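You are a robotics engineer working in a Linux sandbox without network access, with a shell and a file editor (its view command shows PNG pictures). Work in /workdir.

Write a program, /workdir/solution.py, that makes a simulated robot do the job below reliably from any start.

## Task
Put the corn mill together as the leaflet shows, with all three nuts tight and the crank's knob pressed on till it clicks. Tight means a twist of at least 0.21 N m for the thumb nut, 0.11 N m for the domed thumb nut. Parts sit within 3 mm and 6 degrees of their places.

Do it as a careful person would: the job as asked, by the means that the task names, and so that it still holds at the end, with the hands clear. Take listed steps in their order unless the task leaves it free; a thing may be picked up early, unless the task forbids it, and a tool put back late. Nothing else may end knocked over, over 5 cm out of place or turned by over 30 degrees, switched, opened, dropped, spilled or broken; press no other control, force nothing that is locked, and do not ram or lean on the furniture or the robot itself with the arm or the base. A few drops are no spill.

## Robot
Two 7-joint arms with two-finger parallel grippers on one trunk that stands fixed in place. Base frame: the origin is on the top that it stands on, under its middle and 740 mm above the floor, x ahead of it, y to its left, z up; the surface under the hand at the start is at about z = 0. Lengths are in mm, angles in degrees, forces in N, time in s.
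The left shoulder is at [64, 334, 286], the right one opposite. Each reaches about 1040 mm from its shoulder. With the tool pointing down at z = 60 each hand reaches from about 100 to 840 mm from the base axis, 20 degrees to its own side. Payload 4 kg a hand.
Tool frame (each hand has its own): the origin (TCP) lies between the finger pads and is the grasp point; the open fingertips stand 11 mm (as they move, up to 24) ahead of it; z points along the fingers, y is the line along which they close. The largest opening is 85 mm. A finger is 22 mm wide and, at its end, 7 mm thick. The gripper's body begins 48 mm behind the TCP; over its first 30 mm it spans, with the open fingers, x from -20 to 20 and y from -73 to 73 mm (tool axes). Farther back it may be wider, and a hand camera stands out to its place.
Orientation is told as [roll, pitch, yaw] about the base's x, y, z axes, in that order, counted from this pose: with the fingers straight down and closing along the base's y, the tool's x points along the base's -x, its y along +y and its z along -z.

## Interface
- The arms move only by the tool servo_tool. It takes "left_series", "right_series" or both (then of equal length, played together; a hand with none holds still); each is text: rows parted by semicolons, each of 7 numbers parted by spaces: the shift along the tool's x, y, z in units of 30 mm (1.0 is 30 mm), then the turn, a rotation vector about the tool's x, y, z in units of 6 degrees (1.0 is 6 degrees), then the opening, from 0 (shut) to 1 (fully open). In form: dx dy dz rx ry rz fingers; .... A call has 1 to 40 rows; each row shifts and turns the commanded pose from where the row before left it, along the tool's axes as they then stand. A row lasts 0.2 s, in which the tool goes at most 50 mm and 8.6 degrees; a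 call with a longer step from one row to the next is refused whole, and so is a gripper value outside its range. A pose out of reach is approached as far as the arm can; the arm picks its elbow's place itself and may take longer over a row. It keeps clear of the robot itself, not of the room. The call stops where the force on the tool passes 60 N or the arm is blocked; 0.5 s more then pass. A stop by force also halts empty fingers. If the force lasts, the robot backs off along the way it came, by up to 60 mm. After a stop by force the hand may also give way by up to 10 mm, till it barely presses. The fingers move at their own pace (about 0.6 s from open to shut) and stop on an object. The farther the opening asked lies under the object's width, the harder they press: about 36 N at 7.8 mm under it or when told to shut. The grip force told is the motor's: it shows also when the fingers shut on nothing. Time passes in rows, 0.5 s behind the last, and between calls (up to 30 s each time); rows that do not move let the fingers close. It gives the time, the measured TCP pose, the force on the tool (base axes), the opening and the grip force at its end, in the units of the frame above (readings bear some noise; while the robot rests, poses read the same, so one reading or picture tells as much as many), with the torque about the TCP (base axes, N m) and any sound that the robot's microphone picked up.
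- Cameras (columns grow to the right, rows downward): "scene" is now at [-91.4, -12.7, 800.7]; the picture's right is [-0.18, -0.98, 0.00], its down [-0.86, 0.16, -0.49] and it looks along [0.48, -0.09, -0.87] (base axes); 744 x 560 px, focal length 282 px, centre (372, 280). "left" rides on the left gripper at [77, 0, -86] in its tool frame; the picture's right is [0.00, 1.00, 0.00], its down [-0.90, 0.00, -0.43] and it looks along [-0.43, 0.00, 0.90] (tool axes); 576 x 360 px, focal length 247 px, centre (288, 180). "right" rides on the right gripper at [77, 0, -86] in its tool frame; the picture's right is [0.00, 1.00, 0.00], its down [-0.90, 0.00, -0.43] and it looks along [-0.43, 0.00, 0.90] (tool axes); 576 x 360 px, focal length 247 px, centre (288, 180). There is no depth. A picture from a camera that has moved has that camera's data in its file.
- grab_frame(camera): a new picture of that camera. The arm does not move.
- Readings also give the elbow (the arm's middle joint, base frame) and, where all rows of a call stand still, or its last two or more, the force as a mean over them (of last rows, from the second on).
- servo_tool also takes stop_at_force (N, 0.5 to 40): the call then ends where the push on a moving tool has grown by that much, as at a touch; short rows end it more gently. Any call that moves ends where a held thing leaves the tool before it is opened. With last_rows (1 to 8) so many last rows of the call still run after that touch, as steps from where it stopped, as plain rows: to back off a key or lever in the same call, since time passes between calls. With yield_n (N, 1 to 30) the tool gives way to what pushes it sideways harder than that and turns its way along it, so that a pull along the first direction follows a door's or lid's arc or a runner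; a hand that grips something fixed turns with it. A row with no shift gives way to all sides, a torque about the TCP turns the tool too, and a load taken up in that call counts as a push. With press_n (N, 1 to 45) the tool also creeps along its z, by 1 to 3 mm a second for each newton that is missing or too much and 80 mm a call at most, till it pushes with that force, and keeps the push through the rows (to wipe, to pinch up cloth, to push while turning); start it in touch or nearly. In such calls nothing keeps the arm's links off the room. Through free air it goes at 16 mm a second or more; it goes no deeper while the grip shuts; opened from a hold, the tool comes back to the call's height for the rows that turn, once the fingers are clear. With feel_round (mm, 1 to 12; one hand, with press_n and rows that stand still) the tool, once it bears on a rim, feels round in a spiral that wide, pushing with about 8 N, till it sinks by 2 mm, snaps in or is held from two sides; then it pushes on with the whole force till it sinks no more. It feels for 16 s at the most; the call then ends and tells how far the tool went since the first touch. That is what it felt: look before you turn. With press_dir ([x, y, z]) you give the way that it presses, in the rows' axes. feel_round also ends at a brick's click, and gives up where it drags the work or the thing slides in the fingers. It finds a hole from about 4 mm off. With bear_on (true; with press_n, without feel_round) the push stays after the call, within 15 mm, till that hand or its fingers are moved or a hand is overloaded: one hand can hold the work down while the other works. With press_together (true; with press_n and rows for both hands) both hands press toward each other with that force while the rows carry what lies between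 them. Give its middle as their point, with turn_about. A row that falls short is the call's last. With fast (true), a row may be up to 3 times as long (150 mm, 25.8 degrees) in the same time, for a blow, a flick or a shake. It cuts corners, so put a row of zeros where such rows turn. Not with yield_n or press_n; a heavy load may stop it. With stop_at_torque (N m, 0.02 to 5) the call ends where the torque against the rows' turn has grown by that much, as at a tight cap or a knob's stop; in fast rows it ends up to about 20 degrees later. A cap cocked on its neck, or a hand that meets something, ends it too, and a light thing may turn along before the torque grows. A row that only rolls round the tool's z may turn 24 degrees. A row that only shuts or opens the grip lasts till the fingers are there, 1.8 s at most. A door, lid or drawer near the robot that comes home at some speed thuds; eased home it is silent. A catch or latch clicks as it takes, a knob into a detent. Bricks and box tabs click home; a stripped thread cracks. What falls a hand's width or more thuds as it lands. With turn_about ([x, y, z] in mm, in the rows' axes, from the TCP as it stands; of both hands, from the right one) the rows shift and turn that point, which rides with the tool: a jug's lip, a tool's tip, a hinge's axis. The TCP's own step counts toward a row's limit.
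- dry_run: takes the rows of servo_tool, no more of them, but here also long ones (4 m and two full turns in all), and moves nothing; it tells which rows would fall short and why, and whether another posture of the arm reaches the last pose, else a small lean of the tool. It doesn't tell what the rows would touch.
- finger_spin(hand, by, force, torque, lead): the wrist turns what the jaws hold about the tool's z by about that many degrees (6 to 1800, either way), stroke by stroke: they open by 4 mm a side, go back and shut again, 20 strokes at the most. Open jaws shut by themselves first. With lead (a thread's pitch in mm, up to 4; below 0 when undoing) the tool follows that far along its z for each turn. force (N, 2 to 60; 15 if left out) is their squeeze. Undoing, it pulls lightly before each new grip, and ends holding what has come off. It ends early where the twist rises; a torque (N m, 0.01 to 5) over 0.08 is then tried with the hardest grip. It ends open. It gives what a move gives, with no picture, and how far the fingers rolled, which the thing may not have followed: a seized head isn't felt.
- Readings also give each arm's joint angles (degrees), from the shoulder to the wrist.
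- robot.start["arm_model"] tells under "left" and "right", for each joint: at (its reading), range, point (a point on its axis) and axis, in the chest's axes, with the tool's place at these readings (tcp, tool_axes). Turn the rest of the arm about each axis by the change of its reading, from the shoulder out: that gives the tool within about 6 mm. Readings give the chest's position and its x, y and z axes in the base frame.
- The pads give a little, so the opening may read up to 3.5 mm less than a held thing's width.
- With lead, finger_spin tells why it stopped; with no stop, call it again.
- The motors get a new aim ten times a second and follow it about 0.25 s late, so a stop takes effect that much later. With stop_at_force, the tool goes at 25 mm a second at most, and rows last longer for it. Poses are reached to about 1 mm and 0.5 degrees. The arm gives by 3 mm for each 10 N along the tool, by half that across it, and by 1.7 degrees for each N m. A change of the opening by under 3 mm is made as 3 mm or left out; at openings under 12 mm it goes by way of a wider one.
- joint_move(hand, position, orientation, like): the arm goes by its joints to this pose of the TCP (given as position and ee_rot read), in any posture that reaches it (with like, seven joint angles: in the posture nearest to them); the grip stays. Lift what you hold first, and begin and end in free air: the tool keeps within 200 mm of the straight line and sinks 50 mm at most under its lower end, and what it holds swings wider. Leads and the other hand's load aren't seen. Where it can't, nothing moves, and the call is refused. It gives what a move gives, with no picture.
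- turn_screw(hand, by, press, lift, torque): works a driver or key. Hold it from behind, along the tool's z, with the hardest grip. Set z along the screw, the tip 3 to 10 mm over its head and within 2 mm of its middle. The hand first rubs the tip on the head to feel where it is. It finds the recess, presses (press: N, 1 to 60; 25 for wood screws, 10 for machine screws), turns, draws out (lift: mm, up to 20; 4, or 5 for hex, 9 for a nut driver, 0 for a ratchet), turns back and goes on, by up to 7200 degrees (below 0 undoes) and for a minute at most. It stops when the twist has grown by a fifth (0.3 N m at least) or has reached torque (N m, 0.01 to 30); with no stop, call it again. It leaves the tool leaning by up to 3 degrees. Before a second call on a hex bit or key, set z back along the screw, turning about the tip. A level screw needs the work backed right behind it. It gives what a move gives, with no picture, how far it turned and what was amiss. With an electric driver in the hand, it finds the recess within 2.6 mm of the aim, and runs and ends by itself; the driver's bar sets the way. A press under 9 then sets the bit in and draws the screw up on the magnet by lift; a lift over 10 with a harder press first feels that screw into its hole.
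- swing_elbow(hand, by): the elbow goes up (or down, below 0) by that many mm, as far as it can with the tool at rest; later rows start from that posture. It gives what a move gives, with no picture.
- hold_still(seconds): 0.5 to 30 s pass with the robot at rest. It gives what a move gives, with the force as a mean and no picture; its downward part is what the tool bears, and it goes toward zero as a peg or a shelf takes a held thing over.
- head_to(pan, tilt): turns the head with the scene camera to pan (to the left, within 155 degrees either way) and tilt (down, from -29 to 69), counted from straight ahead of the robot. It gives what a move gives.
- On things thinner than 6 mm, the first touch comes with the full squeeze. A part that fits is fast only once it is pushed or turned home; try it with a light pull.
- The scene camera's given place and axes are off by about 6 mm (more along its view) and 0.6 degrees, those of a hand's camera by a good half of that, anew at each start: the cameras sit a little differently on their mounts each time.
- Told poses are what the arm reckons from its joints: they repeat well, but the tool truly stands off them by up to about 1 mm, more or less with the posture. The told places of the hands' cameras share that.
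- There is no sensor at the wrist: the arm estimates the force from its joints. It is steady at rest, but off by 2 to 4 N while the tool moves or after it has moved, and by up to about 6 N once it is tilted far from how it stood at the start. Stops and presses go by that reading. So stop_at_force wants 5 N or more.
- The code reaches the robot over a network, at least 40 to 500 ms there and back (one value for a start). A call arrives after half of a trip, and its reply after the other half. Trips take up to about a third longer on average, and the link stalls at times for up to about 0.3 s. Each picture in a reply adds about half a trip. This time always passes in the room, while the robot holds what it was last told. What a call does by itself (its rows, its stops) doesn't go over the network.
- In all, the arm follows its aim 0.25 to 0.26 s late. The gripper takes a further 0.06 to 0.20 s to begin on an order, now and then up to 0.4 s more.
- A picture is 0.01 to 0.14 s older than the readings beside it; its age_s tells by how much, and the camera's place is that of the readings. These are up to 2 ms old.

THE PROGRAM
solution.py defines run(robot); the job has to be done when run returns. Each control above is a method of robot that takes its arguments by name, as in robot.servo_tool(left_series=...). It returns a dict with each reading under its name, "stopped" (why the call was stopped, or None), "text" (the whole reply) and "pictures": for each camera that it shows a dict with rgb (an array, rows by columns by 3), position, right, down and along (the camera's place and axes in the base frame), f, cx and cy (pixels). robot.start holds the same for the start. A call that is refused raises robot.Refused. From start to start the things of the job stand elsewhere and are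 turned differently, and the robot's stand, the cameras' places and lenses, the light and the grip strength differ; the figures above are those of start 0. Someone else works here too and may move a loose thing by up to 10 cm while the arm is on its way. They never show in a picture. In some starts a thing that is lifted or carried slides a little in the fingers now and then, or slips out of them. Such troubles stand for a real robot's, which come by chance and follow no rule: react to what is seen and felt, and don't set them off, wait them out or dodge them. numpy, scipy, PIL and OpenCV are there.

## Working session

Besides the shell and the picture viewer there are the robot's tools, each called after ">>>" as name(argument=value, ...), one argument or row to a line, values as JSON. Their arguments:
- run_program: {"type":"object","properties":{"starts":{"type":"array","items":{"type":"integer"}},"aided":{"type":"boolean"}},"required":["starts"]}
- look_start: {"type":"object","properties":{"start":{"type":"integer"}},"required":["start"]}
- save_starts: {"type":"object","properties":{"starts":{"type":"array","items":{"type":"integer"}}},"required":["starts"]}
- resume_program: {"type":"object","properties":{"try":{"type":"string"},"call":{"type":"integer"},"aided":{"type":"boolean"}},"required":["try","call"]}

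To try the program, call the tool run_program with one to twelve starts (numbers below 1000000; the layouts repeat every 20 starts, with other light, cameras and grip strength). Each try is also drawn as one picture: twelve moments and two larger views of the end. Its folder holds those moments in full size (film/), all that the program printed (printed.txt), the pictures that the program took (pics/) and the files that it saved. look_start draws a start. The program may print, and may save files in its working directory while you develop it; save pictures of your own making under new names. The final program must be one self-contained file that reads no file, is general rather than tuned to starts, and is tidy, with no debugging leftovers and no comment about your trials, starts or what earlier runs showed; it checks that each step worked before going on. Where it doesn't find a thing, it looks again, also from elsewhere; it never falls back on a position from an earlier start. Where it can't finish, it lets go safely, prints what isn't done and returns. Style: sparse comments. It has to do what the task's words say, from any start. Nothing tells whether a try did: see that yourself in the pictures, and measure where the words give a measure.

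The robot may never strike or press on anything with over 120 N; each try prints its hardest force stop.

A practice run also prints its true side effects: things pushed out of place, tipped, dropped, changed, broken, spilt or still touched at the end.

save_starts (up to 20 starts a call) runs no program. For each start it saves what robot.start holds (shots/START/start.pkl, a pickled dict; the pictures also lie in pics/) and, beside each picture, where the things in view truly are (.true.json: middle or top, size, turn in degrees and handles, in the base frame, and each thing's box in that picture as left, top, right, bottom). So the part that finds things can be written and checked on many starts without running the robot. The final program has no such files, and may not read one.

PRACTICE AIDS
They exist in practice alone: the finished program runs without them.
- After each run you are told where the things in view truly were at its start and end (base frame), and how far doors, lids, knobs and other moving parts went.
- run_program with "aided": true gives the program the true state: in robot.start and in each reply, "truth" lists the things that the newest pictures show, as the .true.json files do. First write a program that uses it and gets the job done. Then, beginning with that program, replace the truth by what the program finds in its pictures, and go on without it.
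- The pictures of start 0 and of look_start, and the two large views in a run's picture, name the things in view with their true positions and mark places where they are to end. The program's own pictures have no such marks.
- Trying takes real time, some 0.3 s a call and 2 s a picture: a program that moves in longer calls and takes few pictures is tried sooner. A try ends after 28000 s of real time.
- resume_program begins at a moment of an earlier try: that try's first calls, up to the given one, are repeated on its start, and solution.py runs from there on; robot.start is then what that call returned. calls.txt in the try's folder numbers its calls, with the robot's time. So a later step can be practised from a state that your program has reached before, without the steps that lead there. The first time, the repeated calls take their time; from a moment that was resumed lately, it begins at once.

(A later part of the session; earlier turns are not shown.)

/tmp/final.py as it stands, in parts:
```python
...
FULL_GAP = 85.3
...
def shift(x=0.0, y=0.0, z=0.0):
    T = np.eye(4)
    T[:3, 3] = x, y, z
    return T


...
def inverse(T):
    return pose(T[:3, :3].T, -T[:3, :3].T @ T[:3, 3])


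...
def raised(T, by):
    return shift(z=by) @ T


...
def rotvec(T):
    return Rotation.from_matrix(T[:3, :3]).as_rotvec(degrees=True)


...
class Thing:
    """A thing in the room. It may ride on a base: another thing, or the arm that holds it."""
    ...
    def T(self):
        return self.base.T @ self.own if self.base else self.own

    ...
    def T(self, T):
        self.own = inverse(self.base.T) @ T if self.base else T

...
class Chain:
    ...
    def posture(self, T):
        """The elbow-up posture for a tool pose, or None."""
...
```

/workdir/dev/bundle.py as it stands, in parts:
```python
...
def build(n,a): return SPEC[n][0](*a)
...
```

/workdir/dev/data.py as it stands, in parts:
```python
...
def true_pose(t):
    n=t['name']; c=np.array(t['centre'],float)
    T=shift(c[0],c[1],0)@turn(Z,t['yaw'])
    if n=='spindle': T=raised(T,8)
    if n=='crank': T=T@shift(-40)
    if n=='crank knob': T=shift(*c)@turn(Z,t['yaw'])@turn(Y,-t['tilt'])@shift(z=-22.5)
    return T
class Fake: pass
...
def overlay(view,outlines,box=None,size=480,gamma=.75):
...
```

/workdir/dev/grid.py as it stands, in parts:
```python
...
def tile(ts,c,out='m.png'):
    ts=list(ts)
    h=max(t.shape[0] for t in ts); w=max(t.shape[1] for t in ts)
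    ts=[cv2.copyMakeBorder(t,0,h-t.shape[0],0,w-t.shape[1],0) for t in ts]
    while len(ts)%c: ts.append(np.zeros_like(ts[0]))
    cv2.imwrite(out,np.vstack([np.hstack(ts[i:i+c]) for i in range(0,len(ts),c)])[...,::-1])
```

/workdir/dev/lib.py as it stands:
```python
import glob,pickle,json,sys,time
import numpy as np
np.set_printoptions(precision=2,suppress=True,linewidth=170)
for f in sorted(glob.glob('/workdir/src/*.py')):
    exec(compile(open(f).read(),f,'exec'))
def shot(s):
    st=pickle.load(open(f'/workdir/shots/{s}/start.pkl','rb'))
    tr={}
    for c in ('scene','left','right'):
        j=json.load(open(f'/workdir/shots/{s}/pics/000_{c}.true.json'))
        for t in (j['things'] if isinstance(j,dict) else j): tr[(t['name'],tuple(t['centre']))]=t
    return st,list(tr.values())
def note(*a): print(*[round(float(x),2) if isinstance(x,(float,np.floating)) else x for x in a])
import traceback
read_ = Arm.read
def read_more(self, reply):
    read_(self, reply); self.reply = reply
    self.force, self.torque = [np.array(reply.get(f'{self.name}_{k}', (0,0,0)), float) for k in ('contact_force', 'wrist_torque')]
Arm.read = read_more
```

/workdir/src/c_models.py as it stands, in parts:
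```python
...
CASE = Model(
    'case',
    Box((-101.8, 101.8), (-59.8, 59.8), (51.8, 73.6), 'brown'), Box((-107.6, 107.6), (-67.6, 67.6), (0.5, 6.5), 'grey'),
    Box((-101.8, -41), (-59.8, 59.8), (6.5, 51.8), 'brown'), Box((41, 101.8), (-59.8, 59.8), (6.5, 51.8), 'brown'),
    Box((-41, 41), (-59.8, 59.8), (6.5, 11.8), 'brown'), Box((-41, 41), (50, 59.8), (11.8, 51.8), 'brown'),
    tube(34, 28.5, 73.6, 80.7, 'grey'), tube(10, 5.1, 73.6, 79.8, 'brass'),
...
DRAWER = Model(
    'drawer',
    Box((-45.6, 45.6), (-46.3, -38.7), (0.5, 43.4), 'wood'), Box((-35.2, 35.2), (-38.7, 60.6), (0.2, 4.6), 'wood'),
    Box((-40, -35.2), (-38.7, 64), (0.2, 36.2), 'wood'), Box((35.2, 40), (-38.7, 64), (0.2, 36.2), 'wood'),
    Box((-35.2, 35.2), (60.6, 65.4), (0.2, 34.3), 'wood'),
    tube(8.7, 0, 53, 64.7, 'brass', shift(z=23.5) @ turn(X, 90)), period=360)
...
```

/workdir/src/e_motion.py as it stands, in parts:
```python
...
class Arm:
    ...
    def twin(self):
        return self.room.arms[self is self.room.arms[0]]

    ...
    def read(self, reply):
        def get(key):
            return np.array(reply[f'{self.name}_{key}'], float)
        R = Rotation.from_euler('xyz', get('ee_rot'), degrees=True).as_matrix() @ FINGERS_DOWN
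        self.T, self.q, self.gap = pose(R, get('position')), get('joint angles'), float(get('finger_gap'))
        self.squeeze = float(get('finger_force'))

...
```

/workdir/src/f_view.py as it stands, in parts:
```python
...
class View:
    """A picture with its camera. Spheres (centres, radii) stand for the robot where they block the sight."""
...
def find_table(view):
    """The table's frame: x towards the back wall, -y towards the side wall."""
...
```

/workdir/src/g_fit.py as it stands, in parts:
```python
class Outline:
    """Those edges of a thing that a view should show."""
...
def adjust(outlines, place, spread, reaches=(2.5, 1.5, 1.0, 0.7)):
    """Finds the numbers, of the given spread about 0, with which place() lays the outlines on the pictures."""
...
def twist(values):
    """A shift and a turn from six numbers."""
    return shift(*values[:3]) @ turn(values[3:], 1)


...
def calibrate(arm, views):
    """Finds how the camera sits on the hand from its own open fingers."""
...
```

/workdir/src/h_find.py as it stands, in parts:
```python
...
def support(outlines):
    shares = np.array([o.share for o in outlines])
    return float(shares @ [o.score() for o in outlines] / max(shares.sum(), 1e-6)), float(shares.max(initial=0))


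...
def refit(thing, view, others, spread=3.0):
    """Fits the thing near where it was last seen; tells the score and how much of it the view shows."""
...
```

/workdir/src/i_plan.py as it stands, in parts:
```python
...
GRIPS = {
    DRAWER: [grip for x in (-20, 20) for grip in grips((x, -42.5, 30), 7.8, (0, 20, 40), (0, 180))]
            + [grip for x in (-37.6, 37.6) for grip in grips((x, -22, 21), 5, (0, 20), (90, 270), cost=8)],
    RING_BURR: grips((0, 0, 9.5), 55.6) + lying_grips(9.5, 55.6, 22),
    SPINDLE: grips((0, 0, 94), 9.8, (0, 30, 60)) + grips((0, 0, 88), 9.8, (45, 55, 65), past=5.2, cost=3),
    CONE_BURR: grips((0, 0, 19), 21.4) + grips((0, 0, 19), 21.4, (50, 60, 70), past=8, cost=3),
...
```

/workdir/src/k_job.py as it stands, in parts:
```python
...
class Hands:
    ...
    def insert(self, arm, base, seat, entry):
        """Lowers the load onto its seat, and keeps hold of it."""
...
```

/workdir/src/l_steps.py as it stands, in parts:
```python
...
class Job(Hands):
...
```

```bash
cd /workdir; cat src/j_scout.py; cat src/c_models.py
```

```text
# ---------------------------------------------------------------- looking around

# Things that may be taken for each other are told apart together; the big ones come first.
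KINDS = ([CASE], [DRAWER], [HOPPER], [HOLDER], [BRIDGE], [CRANK], [KNOB], [RING_BURR, SLEEVE, SLEEVE, CONE_BURR],
         [BUSH, THUMB_NUT, THUMB_NUT, SETTING_RING], [DOMED_NUT])
IN_HOLDER = shift(z=8)


def alike(model, other):
    return model is other or any(model in kind and other in kind for kind in KINDS)


class Station:
    """A tool pose from which an arm's camera sees the target clear of the fingers, slanting towards the yaw."""

    def __init__(self, arm, target, yaw, slant, distance):
        sight = apply(arm.camera, distance * unit(np.array([0, -0.24, 1])))
        self.arm, self.T, self.distance = arm, tool_pose(target, yaw, slant - 12) @ shift(*-sight), distance
        self.q, hand = arm.chain.posture(self.T), hand_spheres(FULL_GAP)
        self.free = (self.q is not None and lowest(self.T, hand) > arm.room.floor
                     and arm.room.clearance(arm, self.q, hand, other=False)[0] > 25)

    def covers(self, points, things=()):
        lens = self.arm.lens
        lens.T = self.T @ self.arm.camera
        above_fingers = lens.project(points)[:, 1] / lens.size[1] < 0.63
        near = np.linalg.norm(points - lens.eye, axis=1) < self.distance + 100
        return lens.shows(points, things, 15) & above_fingers & near

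    def effort(self):
        return 1 + np.abs(self.q - self.arm.q).max() / 250

    def visit(self):
        """The picture from there, or None if the arm finds no way."""
        try:
            self.arm.travel(self.T)
        except NoWay:
            return None
        if self.arm.gap < 60:
            self.arm.fingers(FULL_GAP)
        return self.arm.room.look(self.arm)


class Scout:
    """Keeps the places of the room's things true to what the cameras show."""

    def __init__(self, room):
        self.room, self.cells, self.searches, self.examined, self.surveyed = room, None, {}, set(), False
        self.suspects = []  # sightings that led nowhere; the next search takes only close-ups for them
        room.inventory = [Thing(model, None, lost=True) for model in itertools.chain([LEAFLET], *KINDS)]
        room.inventory.append(Thing(SPINDLE, IN_HOLDER, room.the(HOLDER)))

    @property
    def free_arms(self):
        return [arm for arm in self.room.arms if arm.load is None]

    @property
    def missing(self):
        return [thing for thing in self.room.inventory if thing.lost and thing.model is not LEAFLET]

    def overview(self, find):
        """What find() makes of the head's picture; the head turns while that is nothing."""
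        for pan in None, 0, -25, 25:
            if pan is not None:
                self.room.arms[0].call('head_to', pan=pan, tilt=58)
            found = find(self.room.look())
            if found is not None:
                return found
        return None

    def survey(self):
        room, leaflet = self.room, self.room.the(LEAFLET)
        for arm in room.arms:
            arm.go(raised(arm.T, max(room.floor + 40 - arm.T[2, 3], 0)))
        room.table = self.overview(find_table)
        if room.table is None:
            raise Trouble('the table is not to be seen')
        cells = apply(room.table, list(itertools.product(range(-385, 386, 22), range(-583, 584, 22), [10])))
        self.cells = cells[room.fixed_distance(cells) > 10]
        for arm in room.arms:
            views = [room.look(arm)]
            arm.park()
            calibrate(arm, views + [room.look(arm)])
        leaflet.own = self.overview(lambda view: find_leaflet(view, room))
        leaflet.lost = leaflet.own is None
        views = self.search()
        if not leaflet.lost:
            seek(leaflet, views, room.things, 36, np.arange(-5, 5.1))
            settle(leaflet, views, room.things)
        self.surveyed = True

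    def search(self):
        """Looks for all that is lost: first round where it was, then all over the table, ever more closely."""
        room, views, sighted, doubts, wanted = self.room, [], {}, self.suspects, self.missing
        last = {thing: thing.centre * [1, 1, 0] for thing in wanted if thing.own is not None}
        rounds = [(140, 2, 300, 6), (280, 2, 330, 15)] if last else []
        rounds += [(np.inf, 1, 400, 60), (np.inf, 1, 360, 10), (np.inf, 2, 330, 30)]
        for count, (reach, times, distance, spare) in enumerate(rounds):
            self.set_floor()
            cells = self.cells[room.open_space(self.cells) > 8]
            if reach < np.inf:
                cells = cells[np.linalg.norm(cells[:, None] - list(last.values()), axis=-1).min(1) < reach]
            cells = cells[sum((self.shown(cells, view) for view in views), np.zeros(len(cells))) < times]
            for view in self.sweep(cells, distance, spare):
                views.append(view)
                if last:  # a falling part may have knocked others away
                    self.glance(view)
            for thing in self.missing:
                if thing not in wanted:
                    wanted.append(thing)
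                    last[thing] = thing.centre * [1, 1, 0]
            unsure = doubts[:3]
            for _ in range(3):
                views += [view for thing in unsure for view in self.examine(thing, wanted, sighted)]
                doubts = self.recognise(wanted, views, sighted, anyhow=bool(last) or count > 1)
                unsure = [thing for thing in room.loose if thing in wanted and len(close_ups(thing, views)) < 2
                          and (thing in last or thing.T[2, 2] < 0.99 and thing.model is not KNOB)]
                if not unsure:
                    break
            note('still lost', [thing.name for thing in wanted if thing.lost])
            if not self.missing:
                break
        self.examined -= set(wanted)
        self.examined |= {thing for thing in wanted if not thing.lost and len(close_ups(thing, views)) > 1}
        self.searches, self.suspects = {thing: self.searches.get(thing, 0) + 1 for thing in self.missing}, []
        self.set_floor()
        if room.the(CASE) in wanted and not room.the(CASE).lost:
            self.find_front(room.the(CASE))
        return views

    def set_floor(self):
        room = self.room
        lost = {thing.model for thing in room.inventory if thing.root.lost}
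        room.floor = 230.0 if CASE in lost else 185.0 if lost & {SPINDLE, DRAWER} else 100.0

    def examine(self, thing, wanted, sighted):
        """Takes two slanting pictures from close by, which tell what lies there and how."""
        self.set_floor()
        views, yaw, spread = [], heading(thing.T[:, 2]), 180 if abs(thing.T[2, 2]) > 0.9 else 40
        for _ in range(2):
            view = self.look_closely(thing.hull[::9], 220, yaw, spread, 45)
            if view:
                views.append(view)
                yaw, spread = heading(thing.centre - view.eye) + 180, 110
        others = [other for other in self.room.things if other.root not in wanted]
        for model in {other.model for other in wanted if alike(other.model, thing.model)} if views else ():
            nearby = [near for rest in RESTS[model] for near in poses_near(thing.centre, model, rest, views, others)]
            sighted[model, views[0]] = [near for near in nearby if self.room.has_space_for(near)]
        return views

    def catch_up(self, needed):
        """Searches for what is lost: once for any thing, three times for those of the needed shapes."""
        if not self.surveyed:
            self.survey()
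        if any(self.searches.get(thing, 0) < (3 if thing.model in needed else 1) for thing in self.missing):
            self.search()

    def distrust(self, model):
        for thing in self.room.loose:
            if thing.model is model:
                self.suspects.append(Thing(model, thing.T))
                thing.lost = True

    def shown(self, cells, view):
        return view.shows(cells, self.room.things, 15) & (np.linalg.norm(cells - view.eye, axis=1) < 520)

    def sweep(self, cells, distance, spare):
        """Takes pictures till they show all but so many of the cells, as far as the arms can."""
        stations = []
        for arm, (x, y) in itertools.product(self.free_arms, np.unique(np.rint(cells[:, :2] / 100), axis=0) * 100):
            target = np.array([x, y, 0])
            for yaw in heading(target - arm.chain.shoulder) + np.array([0, 90, 180, 270]):
                tries = (Station(arm, target, yaw, slant, distance + more)
                         for slant, more in ((5, 0), (20, 80), (-20, 80)))
                stations += itertools.islice((station for station in tries if station.free), 1)
        covered, worth, views = {station: station.covers(cells) for station in stations}, np.ones(len(cells)), []
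        while stations and worth.sum() > spare and len(views) < 12:
            stations.sort(key=lambda station: -worth[covered[station]].sum() / station.effort())
            gains = [worth[station.covers(cells, self.room.things)].sum() / station.effort()
                     for station in stations[:10]]
            if max(gains) < spare / 10:
                break
            station = stations.pop(np.argmax(gains))
            view = station.visit()
            if view:
                views.append(view)
                worth[covered[station]] *= 0.5
                worth[self.shown(cells, view)] = 0
        note('swept', len(cells), len(views), worth.sum())
        return views

    def look_closely(self, points, distance, yaw, spread, slant):
        """A picture of the points, slanting towards about this heading; None if there is none to be had."""
        options, middle = [], points.mean(0)
        for arm, by, side in itertools.product(self.free_arms, np.linspace(-spread, spread, 9), (1, -1)):
            for less, more in (0, 0), (15, 0), (15, 110):
                station = Station(arm, middle, yaw + by + 180 * (side < 0), side * (slant - less), distance + more)
                if station.free:
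                    shown = station.covers(points, self.room.things).mean()
                    options.append((abs(by) / spread + less / 10 + more / 40 + station.effort() - 6 * shown, station))
        return next(filter(None, (station.visit() for _, station in sorted(options, key=first)[:4])), None)

    def recognise(self, wanted, views, sighted, anyhow):
        """Places those of the wanted things that the pictures show; gives the doubtful sightings of the others."""
        room, doubts = self.room, []
        for thing in wanted:
            thing.base, thing.lost = None, True
        for kind in (*KINDS, [SPINDLE]):
            things = [thing for thing in wanted if thing.model in kind]
            for model, view in itertools.product(dict.fromkeys(thing.model for thing in things), views):
                for rest in RESTS[model] if anyhow else [RESTS[model][model is KNOB]]:
                    if (model, rest, view) not in sighted:
                        count = kind.count(model) + (1 if model.radius > 55 else 3)
                        sighted[model, rest, view] = sightings(view, room, model, rest, count, room.things)
            candidates = [seen for some in sighted.values() for seen in some if seen.model in kind
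                          and (all(np.linalg.norm(seen.centre - other.centre) > 30 for other in self.suspects)
                               or len(close_ups(seen, views)) > 1)]
            found, runners_up = identify(candidates, views, room.things, [thing.model for thing in things])
            doubts += runners_up
            for seen in found:
                thing = next(thing for thing in things if thing.lost and thing.model is seen.model)
                thing.own, thing.lost = seen.T, False
        spindle, holder = room.the(SPINDLE), room.the(HOLDER)
        if spindle.lost and not holder.lost:
            standing = Thing(SPINDLE, IN_HOLDER, holder)
            note('standing', evidence(standing, showing(standing, views), room.things))
            if evidence(standing, showing(standing, views), room.things) > 0.2:
                spindle.own, spindle.base, spindle.lost = IN_HOLDER, holder, False
            else:
                doubts.insert(0, standing)
        return doubts

    def find_front(self, case):
        """The case's long sides look alike from above; its label tells the front."""
        for _ in range(4):
            face = apply(case.T, list(itertools.product((-73, 0, 73), [-62], (20, 40))))
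            view = self.look_closely(face, 280, heading(case.T[:3, 1]), 45, 40)
            if view:
                self.confirm(case, view)
                if shows_label(view, case, self.room.besides(case)):
                    return
            case.T = case.T @ turn(Z, 180)
        case.lost = True

    def spot_crank(self):
        """Looks which way the crank on the mill points; small differences are left to the hands."""
        case, crank, things = self.room.the(CASE), self.room.the(CRANK), self.room.things
        view = self.look_closely(apply(case.T, circle(PIN_X, 200, 30)[:, :3]), 240, 0, 180, 15)
        if view:
            self.confirm(case, view)
            start, kept = crank.own, Outline(view, crank, things).score()
            score, by = fit_along(crank, view, things, lambda by: turn(Z, by) @ start, np.arange(-180, 180, 1.5))
            note('crank', kept, by, score)
            if abs(by) < 2.5 or score < max(kept + 0.1, 0.3):
                crank.own = start

    def confirm(self, thing, view):
        """Fits the thing anew and gives the score; where the picture has nothing there, it counts as lost."""
        thing, things = thing.root, self.room.things
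        before = thing.T
        score, share = refit(thing, view, things, 0.5 if thing.model is CASE else 3.0)
        note('confirm', thing.name, score, share, (thing.T - before)[:3, 3], rotvec(inverse(before) @ thing.T)[2])
        if share < 0.15:
            thing.T = before
        elif score < (0.3 if thing.model is CASE else 0.36):
            thing.T, thing.lost = before, True
            raise Trouble(f'the {thing.name} is not where it was')
        return score

    def cross_check(self, thing, view, score):
        """Counts the thing as lost, with its like, if the picture has it facing another way or being one of them."""
        kin = [other for other in self.room.inventory
               if other.base is None and other.model is not thing.model and alike(other.model, thing.model)]
        rivals = [Thing(thing.model, spun(thing, flip)) for flip in flips(thing)[1:]]
        if thing.T[2, 2] > 0.9:
            rivals += [Thing(model, thing.T) for model in dict.fromkeys(other.model for other in kin)]
        scores = [refit(rival, view, self.room.besides(thing))[0] for rival in rivals]
        note('rivals', np.array(scores))
        if max(scores, default=0) > score + 0.08:
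            for other in [thing] + [other for other in kin if other.model is rivals[np.argmax(scores)].model]:
                other.lost = True
            raise Trouble(f'the {thing.name} is not as it seemed')

    def glance(self, view):
        """Notes which of the loose things in plain sight are no longer at their places."""
        for thing in self.room.loose + [self.room.the(HOLDER)]:
            if not thing.lost and np.linalg.norm(thing.centre - view.eye) < 380 and view.shows(thing.hull[::9]).all():
                score, share = refit(Thing(thing.model, thing.T), view, self.room.besides(thing))
                thing.lost = share > 0.8 and score < 0.27
                note('glance', thing.name, score, share)


# ---------------------------------------------------------------- the parts, each upright on z = 0
# Rims are drawn at the middle of their bevels.

POST_X, PIN_X = 88.0, 80.0
CASE = Model(
    'case',
    Box((-101.8, 101.8), (-59.8, 59.8), (51.8, 73.6), 'brown'), Box((-107.6, 107.6), (-67.6, 67.6), (0.5, 6.5), 'grey'),
    Box((-101.8, -41), (-59.8, 59.8), (6.5, 51.8), 'brown'), Box((41, 101.8), (-59.8, 59.8), (6.5, 51.8), 'brown'),
    Box((-41, 41), (-59.8, 59.8), (6.5, 11.8), 'brown'), Box((-41, 41), (50, 59.8), (11.8, 51.8), 'brown'),
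    tube(34, 28.5, 73.6, 80.7, 'grey'), tube(10, 5.1, 73.6, 79.8, 'brass'),
    *[tube(3.9, 0, 73.6, 176, 'grey', shift(x)) for x in (-POST_X, POST_X)], period=360)
DRAWER = Model(
    'drawer',
    Box((-45.6, 45.6), (-46.3, -38.7), (0.5, 43.4), 'wood'), Box((-35.2, 35.2), (-38.7, 60.6), (0.2, 4.6), 'wood'),
    Box((-40, -35.2), (-38.7, 64), (0.2, 36.2), 'wood'), Box((35.2, 40), (-38.7, 64), (0.2, 36.2), 'wood'),
    Box((-35.2, 35.2), (60.6, 65.4), (0.2, 34.3), 'wood'),
    tube(8.7, 0, 53, 64.7, 'brass', shift(z=23.5) @ turn(X, 90)), period=360)
RING_BURR = Model('ring burr', Lathe([(21.3, 0.4), (27.7, 0.4), (27.7, 24.8), (26.8, 25.7), (23.3, 25.7)], 'grey'))
HOLDER = Model('spindle holder', Box((-26.9, 26.9), (-26.9, 26.9), (0.3, 27.6), 'wood'), period=90)
SPINDLE = Model(
    'spindle', Lathe([(0, 0.3), (4.9, 0.3), (4.9, 20), (8.9, 20), (8.9, 22.7), (4.9, 22.7), (4.9, 129.8), (3.3, 129.8),
                      (3.3, 141), (2.7, 141), (2.7, 151.5), (0, 151.5)], 'grey'), period=90)
CONE_BURR = Model(
    'cone burr', Lathe([(5.6, 0.5), (18.7, 0.5), (18.7, 3.3), (10.4, 20), (10.4, 31.8), (5.6, 31.8)], 'grey'))
HOPPER = Model('hopper', Lathe([(28.5, 0.5), (33, 0.5), (33, 10.8), (52.8, 39.6), (52.8, 55.8), (49.8, 55.8),
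                                (49.8, 42), (24.4, 10.4), (24.4, 7), (28.5, 7)], 'red'))
SLEEVE = Model('sleeve', tube(9.9, 4.8, 0.5, 76, 'grey'))
BRIDGE = Model('bridge', Box((-104.7, 104.7), (-15.8, 15.8), (0.5, 11.6), 'grey'),
               holes=[(-POST_X, 0, 11.6, 5.2), (0, 0, 11.6, 10.1), (POST_X, 0, 11.6, 5.2)], period=180)
BUSH = Model('bush', Lathe([(5.4, 0.5), (8.9, 0.5), (8.9, 12.4), (13.4, 12.4), (13.4, 23.2), (5.4, 23.2)], 'brass'))
THUMB_NUT = Model(
    'thumb nut', Lathe([(4.5, 0.5), (9.3, 0.5), (9.3, 3.5), (14.6, 3.5), (14.6, 14.3), (4.5, 14.3)], 'brass'))
SETTING_RING = Model('setting ring', tube(16.8, 5, 0.5, 15.2, 'cream'))
CRANK = Model('crank', tube(11.9, 0, 0.5, 11.3, 'grey'), tube(10.9, 0, 0.5, 11.3, 'grey', shift(PIN_X)),
              Box((9.5, PIN_X - 8.3), (-6.7, 6.7), (0.5, 11), 'grey'), tube(3.9, 0, 11.3, 31.5, 'grey', shift(PIN_X)),
              Box((-3.5, 3.5), (-3.5, 3.5), (0.5, 11.3), 'grey'), period=360)
DOMED_NUT = Model('domed nut', Lathe([(0, 12), (3.4, 12), (3.4, 0.5), (12.4, 0.5), (12.4, 9.8), (11, 13.5), (8.2, 16.7),
                                      (4, 18.6), (0, 19)], 'grey'), holes=[(0, 0, 9.9, 12.25)])
KNOB = Model('knob', Lathe([(4.5, 0), (12.3, 0), (12.8, 21.6), (16.1, 28.2), (16.1, 37.4), (13.4, 41.1), (5.4, 44.8),
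                            (0, 44.8), (0, 21), (4.5, 21)], 'wood'))
LEANING = shift(y=-96) @ turn(X, -27)
LEAFLET = Model('leaflet', Box((-210, 210), (0, 3), (0, 297), 'grey', LEANING),
                Box((-207, 207), (3, 140), (3, 294), None, LEANING), Box((-204, 204), (-90, 100), (-4, 7)), period=360)

MAST = Model('mast', tube(50, 0, 0, 90), Box((-115, 68), (-28, 28), (85, 110)),
             tube(24, 0, 0, 690, T=shift(z=100) @ turn(Y, -14.2)), Box((-200, -112), (-65, 65), (745, 880)))
PEDESTAL = tube(50, 0, 0, 290)
SHOULDER = Lathe([(0, 0), (62, 0), (62, 210), (85, 230), (85, 420), (0, 420)])
COARSE_HAND = np.array([[0, 0, -10, 60], [0, 0, -70, 80], [20, 0, -140, 80]], float)
```

```bash
cd /workdir; cat dev/grid.py; python - <<'EOF'
import cv2,numpy as np,sys
sys.path.insert(0,'dev')
from grid import tile
ims=[cv2.imread(f'runs/020_start108/pics/{n}_right.png')[...,::-1].copy() for n in ('093','096','104','106','110','131')]
tile(ims,2)
EOF
```

```text
import pickle,sys,numpy as np,cv2
def rectify(pic,O,U,V,ur,vr,k):
    u,v=np.meshgrid(np.arange(ur[0],ur[1],1/k),np.arange(vr[0],vr[1],1/k))
    P=O+u[...,None]*U+v[...,None]*V-pic['position']
    z=P@pic['along']
    mx=(pic['cx']-0.5+pic['f']*(P@pic['right'])/z).astype('f4'); my=(pic['cy']-0.5+pic['f']*(P@pic['down'])/z).astype('f4')
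    return cv2.remap(pic['rgb'],mx,my,cv2.INTER_CUBIC)
def grid(im,ur,vr,k,step=10,gamma=0.6):
    im=(255*(im/255.)**gamma).astype('u1'); ov=im.copy()
    for u in range(-(-ur[0]//step)*step,ur[1],step):
        x=int(round((u-ur[0])*k)); cv2.line(ov,(x,0),(x,im.shape[0]),(255,0,0) if u%(5*step)==0 else (0,255,255))
    for v in range(-(-vr[0]//step)*step,vr[1],step):
        y=int(round((v-vr[0])*k)); cv2.line(ov,(0,y),(im.shape[1],y),(255,0,0) if v%(5*step)==0 else (0,255,255))
    im=cv2.addWeighted(im,.7,ov,.3,0)
    for u in range(-(-ur[0]//step)*step,ur[1],step):
        if u%(2*step)==0: cv2.putText(im,str(u),(int((u-ur[0])*k)-10,12),0,0.38,(0,0,255))
    for v in range(-(-vr[0]//step)*step,vr[1],step):
        if v%(2*step)==0: cv2.putText(im,str(v),(0,int((v-vr[0])*k)+4),0,0.38,(0,0,255))
    return im
def tile(ts,c,out='m.png'):
    ts=list(ts)
    h=max(t.shape[0] for t in ts); w=max(t.shape[1] for t in ts)
    ts=[cv2.copyMakeBorder(t,0,h-t.shape[0],0,w-t.shape[1],0) for t in ts]
    while len(ts)%c: ts.append(np.zeros_like(ts[0]))
    cv2.imwrite(out,np.vstack([np.hstack(ts[i:i+c]) for i in range(0,len(ts),c)])[...,::-1])
```

View /workdir/m.png

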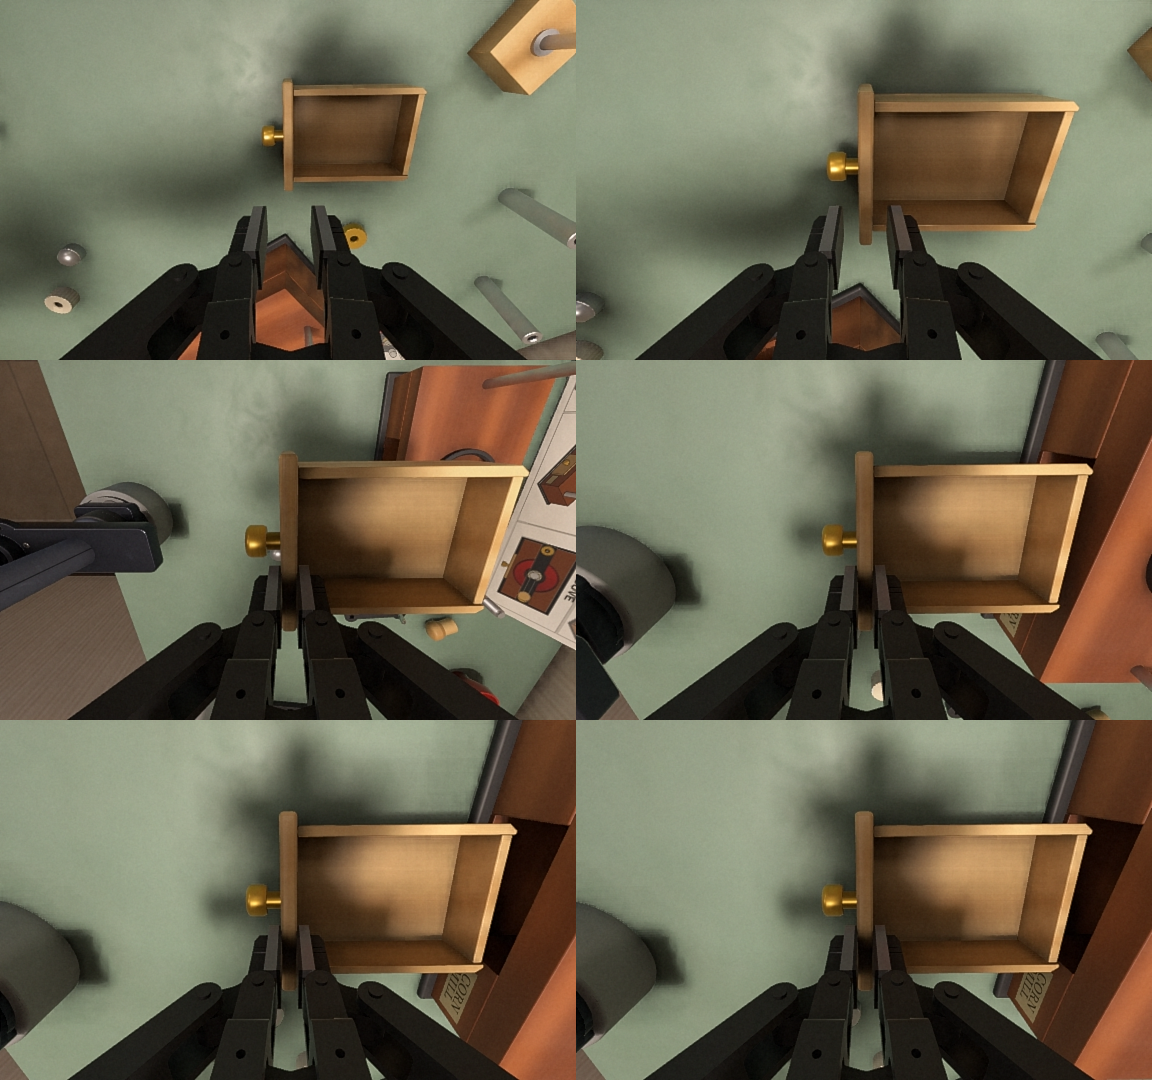

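```bash
cd /workdir; cat src/h_find.py; cat dev/logs.py
```

```text
# ---------------------------------------------------------------- finding things

# Log red and log blue over green, counted from the table's: the two ends of a look's range, and its width.
LOOKS = {'grey': ((0.11, 0.08), (0.15, 0.13), 0.06), 'cream': ((0.10, 0.06), (0.18, -0.08), 0.06),
         'wood': ((0.22, -0.14), (0.50, -0.60), 0.08), 'brass': ((0.10, -0.08), (0.40, -1.00), 0.10),
         'brown': ((0.28, 0.00), (0.70, -0.35), 0.12), 'red': ((0.25, -0.02), (1.70, -0.08), 0.08)}
CELL = 2.0


def colour_masks(view, room):
    """For each look, how well each pixel has it (0 to 255)."""
    log = np.log(view.soft(0.8) + 8)
    chroma, free = log[..., [0, 2]] - log[..., [1]], view.unblocked(0.0)
    table = chroma[::3, ::3][free & (room.edge_distance(view.on_level(view.pixels()[::3, ::3])) > 0)]
    if len(table) < 100:
        return {look: np.zeros(chroma.shape[:2], np.uint8) for look in LOOKS}
    chroma -= np.median(table[table.sum(1) < np.percentile(table.sum(1), 15) + 0.12], 0)
    foreign, masks = np.clip(np.linalg.norm(chroma, axis=-1) / 0.05 - 1, 0, 1), {}
    for look, (a, b, width) in LOOKS.items():
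        way = np.subtract(b, a)
        off = chroma - a - np.clip((chroma - a) @ way / (way @ way), 0, 1)[..., None] * way
        masks[look] = np.exp(-0.5 * np.sum(off ** 2, -1) / width ** 2) * foreign
    masks['grey'] = np.maximum(masks['grey'], view.rgb.min(2) > 235)
    return {look: (255 * mask * view.full_size(free)).astype(np.uint8) for look, mask in masks.items()}


@functools.cache
def top_view(model, angles):
    """The pose of a thing at rest at this roll and pitch, the height of its top, and templates of that top by yaw."""
    rest = turn(X, angles[0]) @ turn(Y, angles[1]) @ shift(*-model.middle)
    rest = raised(rest, -apply(rest, model.hull)[:, 2].min()) if any(angles) else shift(*-model.middle[:2])
    level = abs(rest[2, 2]) > 0.999
    n = math.ceil((np.linalg.norm(apply(rest, model.hull)[:, :2], axis=1).max() + 10) / CELL)
    ticks, levels = np.arange(-n, n + 1) * CELL, np.arange(1.0, apply(rest, model.hull)[:, 2].max(), 1.5)
    heights = np.zeros((len(ticks), len(ticks)))
    for z in levels:
        points = apply(inverse(rest), np.stack(np.meshgrid(ticks, ticks, [z]), -1)[:, :, 0])
        heights[np.any([s.distance(points) < 0.5 for s in model.solids if s.look == model.look], 0)] = z
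    top = (heights > 0).astype(np.float32)
    rim = cv2.dilate(top, np.ones((9, 9))) - cv2.dilate(top, np.ones((3, 3)))
    if model.look == 'grey' and level:  # steel mirrors the table, except on top
        top *= heights > np.percentile(heights[heights > 0], 80) - 3
    template = top / top.sum() - 0.7 * rim / rim.sum()
    period = (model.period or 1) if level else 360
    yaws = np.linspace(0, period, math.ceil(period / min(20, 1000 / model.radius)), endpoint=False)
    turned = [cv2.warpAffine(template, cv2.getRotationMatrix2D((n, n), -yaw, 1), template.shape) for yaw in yaws]
    return rest, np.percentile(heights[top > 0], [50, 90]).mean(), dict(zip(yaws, turned))


def guesses(view, room, model, angles, count):
    """Poses at which the picture has a patch of the thing's colour and shape."""
    rest, level, templates = top_view(model, angles)
    view.masks = view.masks or colour_masks(view, room)
    xs, ys = [np.arange(max(-half, at - 480), min(half, at + 480), CELL)
              for half, at in zip(room.HALF + 40, apply(inverse(room.table), view.eye))]
    points = apply(room.table, np.stack(np.meshgrid(xs, ys, [level]), -1)[:, :, 0])
    pixels = view.project(points).astype(np.float32)
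    plan = cv2.remap(view.masks[model.look], pixels, None, cv2.INTER_LINEAR) / np.float32(255)
    best, yaws, found = np.zeros_like(plan), np.zeros_like(plan), []
    for yaw, template in templates.items():
        answer = cv2.filter2D(plan, -1, template, borderType=cv2.BORDER_CONSTANT)
        yaws[answer > best], best = yaw, np.maximum(best, answer)
    for _ in range(count):
        i, j = np.unravel_index(best.argmax(), best.shape)
        if best[i, j] < 0.2:
            break
        found.append(shift(*points[i, j, :2]) @ turn(Z, yaws[i, j] + heading(room.table[:, 0])) @ rest)
        cv2.circle(best, (int(j), int(i)), round(model.radius / CELL / 2) + 4, 0, -1)
    return found


def spun(thing, degrees):
    """The thing's pose, turned about the upright through its middle."""
    return shift(*thing.centre) @ turn(Z, degrees) @ shift(*-thing.centre) @ thing.T


def has_yaw(thing):
    return bool(thing.model.period) or abs(thing.T[2, 2]) < 0.9


def seek(thing, views, others, reach, turns=(0,)):
    """Slides and turns the thing on its level to where its edges lie best on the pictures'; gives a rough score."""
    best, others = (-1.0, thing.T), [other for other in others if other is not thing]
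    for T in [spun(thing, angle) for angle in turns]:
        trial = Thing(thing.model, T)
        outlines = [Outline(view, trial, others, 3 + thing.model.radius / 20) for view in views]
        outlines = [o for o in outlines if len(o.edges) > 4]
        if outlines:
            step = 1.2 * min(np.linalg.norm(o.view.eye - trial.centre) / o.view.f for o in outlines)
            ticks = np.arange(-math.ceil(reach / step), math.ceil(reach / step) + 1) * step
            shifts = np.stack(np.meshgrid(ticks, ticks, [0]), -1).reshape(-1, 3)
            scores = sum(o.rough_scores(T, shifts) * o.share for o in outlines) / (sum(o.share for o in outlines) + 0.1)
            if scores.max() > best[0]:
                best = scores.max(), shift(*shifts[scores.argmax()]) @ T
    score, thing.T = best
    return score


def settle(thing, views, others, spread=3.0):
    """Fits the thing's place on its level; tells how well the pictures bear it out, and how much of it they show."""
    start, centre = thing.T, thing.centre

    def place(values):
        thing.T = shift(*centre) @ twist([values[0], values[1], 0, 0, 0, values[2]]) @ shift(*-centre) @ start
    outlines = [Outline(view, thing, others) for view in views]
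    turning = min(4, 30 * spread / thing.model.radius) if has_yaw(thing) else 1e-3
    adjust(outlines, place, [spread, spread, turning], (2, 1.3, 1, 0.7))
    return support(outlines)


def support(outlines):
    shares = np.array([o.share for o in outlines])
    return float(shares @ [o.score() for o in outlines] / max(shares.sum(), 1e-6)), float(shares.max(initial=0))


def flips(thing):
    """Turns about the upright that leave the thing's patch of colour much the same."""
    if not has_yaw(thing) or thing.model.period in (90, 180) and abs(thing.T[2, 2]) > 0.9:
        return (0,)
    return (0, 90, 180, 270) if thing.model is DRAWER else (0, 180)


def sightings(view, room, model, angles, count, others):
    """Things of this shape that the picture may show."""
    found = []
    for T in guesses(view, room, model, angles, count):
        guess = Thing(model, T)
        if any(other.distance(guess.centre[None])[0] < -2 for other in others):
            continue
        for flip in flips(guess):
            thing = Thing(model, spun(guess, flip))
            turns = np.arange(-2, 3) * min(8, 300 / model.radius) if has_yaw(thing) else (0,)
            seek(thing, [view], others, 7 + 0.13 * model.radius, turns)
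            score, share = settle(thing, [view], others)
            if score > 0.28 and share > 0.3 and room.has_space_for(thing):
                found.append(thing)
    return found


def poses_near(place, model, angles, views, others):
    """The ways in which a thing that rests so, and faces any way, fits best round this place."""
    start, count = Thing(model, shift(*place[:2]) @ top_view(model, angles)[0]), max(3, round(model.radius / 7))
    turns = np.linspace(0, 360, 8 * count, endpoint=False).reshape(8, count) if has_yaw(start) else [(0,)]
    things = [Thing(model, start.T) for _ in turns]
    scores = [seek(thing, views, others, 4 + 0.3 * model.radius, some) for thing, some in zip(things, turns)]
    return [things[i] for i in np.argsort(scores)[-3:]]


def evidence(thing, views, known):
    """How well the views bear the thing out, counting no edge that lies on a known thing."""
    weight = total = 0.0
    close = close_ups(thing, views)
    for view in views:
        copy = Thing(thing.model, thing.T)
        if view in close:  # from close by, the camera's own error shows
            settle(copy, [view], known, 1.0)
        outline = Outline(view, copy, known)
        count = len(outline.edges)
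        if count:
            behind = view.on_level(outline.pixels(), 1.0)
            for other in known:
                bare = ~other.hides(behind, view.eye, -1.5)
                outline.edges, behind = outline.edges[bare], behind[bare]
            worth = (outline.share * len(outline.edges) / count * 400 / np.linalg.norm(view.eye - thing.centre)) ** 2
            weight, total = weight + worth, total + worth * outline.score()
    return total / (weight + 0.15)


def overlap(thing, other):
    near = np.linalg.norm(thing.centre - other.centre) < thing.model.radius + other.model.radius
    return near and other.distance(thing.hull).min() < -1.5


def close_ups(thing, views):
    return [view for view in views if np.linalg.norm(view.eye - thing.centre) < 270
            and angle_between(view.eye - thing.centre, Z) > 22 and view.shows(thing.hull[::9]).mean() > 0.7]


def showing(thing, views):
    """The views that show the thing; two slanting close-ups are better than all others."""
    close = close_ups(thing, views)
    return close if len(close) > 1 else [view for view in views if view.shows(thing.hull[::9]).mean() > 0.2
                                         and np.linalg.norm(view.eye - thing.centre) < 500 + 2 * thing.model.radius]


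def identify(candidates, views, known, wanted):
    """The candidates that the views bear out best, as many of each kind as are wanted, and the runners-up."""
    distinct, found, wanted = [], [], list(wanted)
    for thing in candidates:
        if not any(thing.model is other.model and same_place(thing, other) for other in distinct):
            settle(thing, showing(thing, views), known)
            distinct.append(thing)
    while True:
        scores = {thing: evidence(thing, showing(thing, views), known + found) for thing in distinct
                  if thing.model in wanted and not any(overlap(thing, other) for other in known + found)}
        distinct = sorted(scores, key=scores.get, reverse=True)
        if not distinct or scores[distinct[0]] < 0.38:
            return found, distinct[:2]
        note('found', distinct[0].name, scores[distinct[0]], distinct[0].centre, distinct[0].T[2, 2], [(round(float(scores[t]), 2), t.name, round(np.linalg.norm(t.centre - distinct[0].centre)), round(float(t.T[2, 2]), 1)) for t in distinct[1:3]])
        found.append(distinct.pop(0))
        wanted.remove(found[-1].model)


def same_place(thing, other):
    return thing.distance(other.hull).max() < 1.5 and (
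        np.abs(thing.T - other.T)[:3, 0 if thing.model.period == 360 else 2].max() < 0.1)


def refit(thing, view, others, spread=3.0):
    """Fits the thing near where it was last seen; tells the score and how much of it the view shows."""
    start = thing.T
    kept = settle(thing, [view], others, spread), thing.T
    thing.T = start
    seek(thing, [view], others, 7, np.arange(-2, 3) * min(4, 120 / thing.model.radius) if has_yaw(thing) else (0,))
    support_ = settle(thing, [view], others)
    if support_[0] < kept[0][0] + 0.08:
        support_, thing.T = kept
    return support_


def fit_along(thing, view, others, place, values):
    """Fits a thing that has one way to move, place(value) being its pose on its base; gives the score and the value."""
    def rough(value):
        thing.own = place(value)
        outline = Outline(view, thing, others, 3.0)
        if len(outline.edges) == 0:
            return 0.0
        return outline.rough_scores(thing.T, np.zeros((1, 3)))[0] * min(1, 4 * outline.share)

    def fit(start):
        def put(more):
            thing.own = place(start + more[0])
        put([0])
        outlines = [Outline(view, thing, others)]
        value = start + adjust(outlines, put, [1.0], (2, 1.3, 1, 0.7))[0]
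        score, share = support(outlines)
        return score * min(1, 4 * share), value
    score, value = max(map(fit, sorted(values, key=rough)[-5:]))
    thing.own = place(value)
    return score, value


def fit_in_hand(load, view):
    """Notes how far the load has slid down between the fingers, if it plainly has."""
    start, down, kept = load.own, unit(-load.base.T[2, :3] * [1, 0, 1]), Outline(view, load).score()
    most = np.clip(22 - (apply(start, load.model.hull) @ down).min(), 10, 32)
    score, by = fit_along(load, view, (), lambda by: shift(*by * down) @ start, np.arange(0, most, 0.7))
    note('in hand', load.name, kept, by, score)
    if by < 3 or score < max(kept + 0.1, 0.28):
        load.own = start


def shows_label(view, case, others):
    """Whether the pale label lies where the case's front has it; None if the picture cannot tell."""
    patch = np.array(list(itertools.product(range(55, 92, 4), [-61], range(22, 40, 4))))
    greens = []
    for points in apply(case.T, patch), apply(case.T, patch * [-1, 1, 1]), apply(case.T, patch * [1, 1, 0.5] + 48 * Z):
        u, v = np.rint(view.project(points[view.shows(points, others)])).astype(int).T
        colour = np.log(view.rgb[v, u] + 8.0)
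        greens.append(np.median(colour[:, 1] - colour[:, 0]) if len(u) > 8 else np.nan)
    note('label', np.array(greens))
    return None if np.isnan(greens[0] - np.fmin(*greens[1:])) else bool(greens[0] - np.fmin(*greens[1:]) > 0.17)


def find_leaflet(view, room):
    """The pose of the leaflet, a light sheet full of print that stands on the table; None if there is none."""
    light = np.log(view.soft(0.7).min(2) + 8)
    sheet = cv2.morphologyEx(light, cv2.MORPH_CLOSE, np.ones((9, 9)))
    free = view.full_size(view.unblocked(100.0))
    printed = np.minimum(cv2.blur(np.minimum(sheet - light, 0.3) * free, (11, 11)), 0.1)
    grid = np.array(list(itertools.product(np.linspace(-1, 1, 8), [0], np.linspace(-1, 1, 6))))
    border = np.abs(grid).max(1) == 1

    def best(places, yaw, margin):
        face = turn(Z, yaw) @ LEANING @ shift(z=148.5)
        inner, outer = [view.project(places[:, None] + apply(face, grid * [210 + by, 0, 148.5 + by]))
                        for by in (-margin, margin)]
        inner, outer = [tuple(np.clip(np.rint(p).astype(int), 0, view.size - 1).T[::-1]) for p in (inner, outer)]
        step = np.clip(sheet[inner] - sheet[outer], -0.15, 0.15) * free[inner] * free[outer]
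        scores = (step[border].mean(0) + printed[inner].mean(0)) * (unit(places - view.eye) @ face[:3, 1] > 0.3)
        return scores.max(), places[scores.argmax()].tolist(), yaw
    places = apply(room.table, list(itertools.product(range(-400, 401, 20), range(-600, 601, 20), [0])))
    rough = sorted(best(places, yaw, 25) for yaw in range(0, 360, 10))[-2:]
    around = np.array(list(itertools.product(range(-40, 41, 4), range(-40, 41, 4), [0])))
    score, place, yaw = max(best(place + around, yaw + by, 6) for _, place, yaw in rough for by in range(-12, 13))
    note('leaflet', score)
    return shift(*place) @ turn(Z, yaw) if score > 0.1 else None
exec(open('/workdir/dev/data.py').read())
exec(open('/workdir/dev/harness.py').read()); BASE=0
import os
def load_calls(dir,d):
    if 'log' in d: return d['log']
    log=[]
    with open(dir+'/calls.pkl','rb') as f:
        while True:
            try: log.append(pickle.load(f))
            except (EOFError,pickle.UnpicklingError): return log
class Run:
    def __init__(self,name):
        self.dir=sorted(glob.glob(f'/workdir/runs/{name}*'))[0]
        self.d=pickle.load(open(self.dir+'/log.pkl','rb')); self.log=load_calls(self.dir,self.d)
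        self.base=self.d['state']['call'] if self.d.get('state') else 0
        r=Fake(); r.start=self.d['start']; self.job=Job(r); self.room=self.job.room
    def looks(self): return [i+1+self.base for i,e in enumerate(self.log) if e['tool']=='grab_frame']
    def state(self,call,after=False):
        i=call-1-self.base; e=self.log[i]
        now=next((x['reply'] for x in self.log[i::-1] if 'left_position' in x['reply']),self.d['now'])
        st=(self.log[min(i+1,len(self.log)-1)] if after else e).get('state') or [s for s in self.d['states'] if s['call']<=call or s is self.d['states'][0]][-1]
        restore(self.job,st,now); self.truth=e['reply'].get('truth') or []
        return e
    def at(self,call,after=False):
        """restores the state before the given grab_frame call (or after its fits); gives its view"""
        e=self.state(call,after)
        name=e['args']['camera']; arm={a.name:a for a in self.job.arms}.get(name)
        p=e['reply']['pictures'][name]
        if p['rgb'].ndim<3: p=dict(p,rgb=cv2.imdecode(p['rgb'],1))
        return self.room.view(p,arm)
    def thing(self,name,k=0): return [t for t in self.room.inventory if t.name==name][k]
```

>>> save_starts(
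  starts=[101,104,106,108,109],
)

```text
shots/101: start.pkl, pics/000_scene.true.json, pics/000_right.true.json, pics/000_left.true.json
shots/104: start.pkl, pics/000_scene.true.json, pics/000_right.true.json, pics/000_left.true.json
shots/106: start.pkl, pics/000_scene.true.json, pics/000_right.true.json, pics/000_left.true.json
shots/108: start.pkl, pics/000_scene.true.json, pics/000_right.true.json, pics/000_left.true.json
shots/109: start.pkl, pics/000_scene.true.json, pics/000_right.true.json, pics/000_left.true.json
```

```bash
cd /workdir; cat > dev/plain.py <<'EOF'
"""Pictures of a run of the final build."""
exec(open('/workdir/dev/data.py').read())
class Plain:
    def __init__(self,run,s):
        self.dir=f'/workdir/runs/{run}_start{s}'; r=Fake(); r.start,self.truth=shot(s); self.job=Job(r); self.room=self.job.room
        self.told={a.name:a.camera for a in self.job.arms}
        self.names=sorted((f[:-4] for f in os.listdir(self.dir+'/pics') if f.endswith('png')),key=lambda n:int(n.split('_')[0]))
        self.room.table=find_table(View(r.start['pictures']['scene']))
        for a in self.job.arms:
            calibrate(a,[self.view(n) for n in self.names if n.endswith(a.name)][1:3])
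    def view(self,n,gap=None):
        p={k:np.array(v) if isinstance(v,list) else v for k,v in json.load(open(f'{self.dir}/pics/{n}.json')).items()}
        p['rgb']=cv2.imread(f'{self.dir}/pics/{n}.png')[...,::-1].copy()
        arm=next((a for a in self.job.arms if n.endswith(a.name)),None)
        if arm:
            arm.T=View(p).T@inverse(self.told[arm.name]); q=arm.chain.posture(arm.T); arm.q=arm.q if q is None else q; arm.gap=FULL_GAP if gap is None else gap
            arm.twin.q=Arm.PARK.copy()
        return self.room.view(p,arm)
import os
def fit6(th,views,others=(),spread=(3,3,3,3,3,3)):
    start,c=th.T,th.centre
    def place(v): th.T=start@shift(*th.model.middle)@twist(v)@shift(*-th.model.middle)
    o=[Outline(v,th,others) for v in views]; x=adjust(o,place,spread,(4,3,2,1.3,1,.7)); return x,support(o)
EOF
cat > /tmp/a.py <<'EOF'
exec(open('/workdir/dev/plain.py').read())
P=Plain('020',108); arm=P.job.arms[1]
case=Thing(CASE,true_pose(next(t for t in P.truth if t['name']=='corn mill case')))
dr=Thing(DRAWER,true_pose(next(t for t in P.truth if t['name']=='meal drawer'))); print(dr.T)
ims=[]
for n in ('093_right','096_right'):
    v=P.view(n,24); print(refit(dr,v,[]), refit(dr,v,[]), dr.T[:3,3]); print('tool in drawer',(inverse(dr.T)@v.tool).round(2)[:3])
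for n in ('104_right','106_right','110_right','131_right','236_right'):
    v=P.view(n,8)
    best=None
    for g in GRIPS[DRAWER][:20]:
        th=Thing(DRAWER,v.tool@inverse(g.T))
        if th.T[2,2]<.9: continue
        for dz in (0,5,10):
            th=Thing(DRAWER,raised(v.tool@inverse(g.T),-dz))
            x,s=fit6(th,[v]); 
            if best is None or s[0]>best[0][0]: best=s,x,th,g,dz
    s,x,th,g,dz=best; print(n,s,x,g.tilt,dz)
    c=Thing(CASE,case.T); print(' case',refit(c,v,[th]),(inverse(case.T)@c.T)[:3,3]); rel=inverse(c.T)@th.T; print(' drawer in case',rel[:3,3],rotvec(rel))
    ims.append(overlay(v,[Outline(v,th),Outline(v,c,[th])],box=((200,20),(576,340)),size=600))
tile(ims[:4],2)
EOF
export OMP_NUM_THREADS=1; python /tmp/a.py
```

```text
calibrated 0.96
calibrated 0.96
[[  0.83   0.56   0.   252.  ]
 [ -0.56   0.83   0.   281.  ]
 [  0.     0.     1.     0.  ]
 [  0.     0.     0.     1.  ]]
(0.7059255128038788, 1.0) (0.7055740229681315, 1.0) [251.45 281.06   0.  ]
tool in drawer [[ -1.     0.01   0.    19.6 ]
 [  0.01   1.    -0.   -42.45]
 [ -0.    -0.    -1.   149.68]]
(0.6914823481197402, 0.9627403846153846) (0.6909319645155345, 0.9627403846153846) [251.62 281.29   0.  ]
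tool in drawer [[ -1.    -0.     0.    20.22]
 [ -0.     1.    -0.   -43.01]
 [ -0.    -0.    -1.    75.85]]
104_right (0.7222281812042145, 0.8435814455231931) [ 0.64  0.16 -2.59  0.27 -4.02  0.18] 0 0
 case (0.7581132213592184, 0.3770651117589893) [-0.63  0.06  0.  ]
 drawer in case [   2.89 -135.05  187.86] [-0.1  -4.31  0.56]
106_right (0.718586433441456, 0.8458980044345898) [ 1.59  0.11 -0.59  0.19 -8.65  0.21] 0 5
 case (0.6409097788922143, 0.21644736842105264) [-0.16  0.4   0.  ]
 drawer in case [   5.76 -134.93   33.4 ] [ 0.29 -8.56  0.87]
110_right (0.7358295735493258, 0.8458980044345898) [ 1.58  0.05 -0.55  0.19 -8.65  0.18] 0 5
 case (0.6016131014994035, 0.18032786885245902) [-0.18  0.41  0.  ]
 drawer in case [   5.31 -135.42    9.32] [ 0.25 -8.56  0.47]
131_right (0.7273343176587315, 0.8470066518847007) [ 1.58 -0.01 -0.71 -0.   -8.65  0.19] 0 5
 case (0.6303937326704301, 0.18348045397225726) [-0.27  0.93  0.  ]
 drawer in case [   5.39 -135.49    9.92] [ 0.15 -8.53  0.35]
236_right (0.7199227462459106, 0.8458980044345898) [ 1.48 -0.01 -0.64 -0.01 -8.53  0.17] 0 5
 case (0.548246937106593, 0.1807379612257661) [0.62 0.51 0.  ]
 drawer in case [   6.02 -134.85    9.08] [ 0.08 -8.4   0.86]
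```

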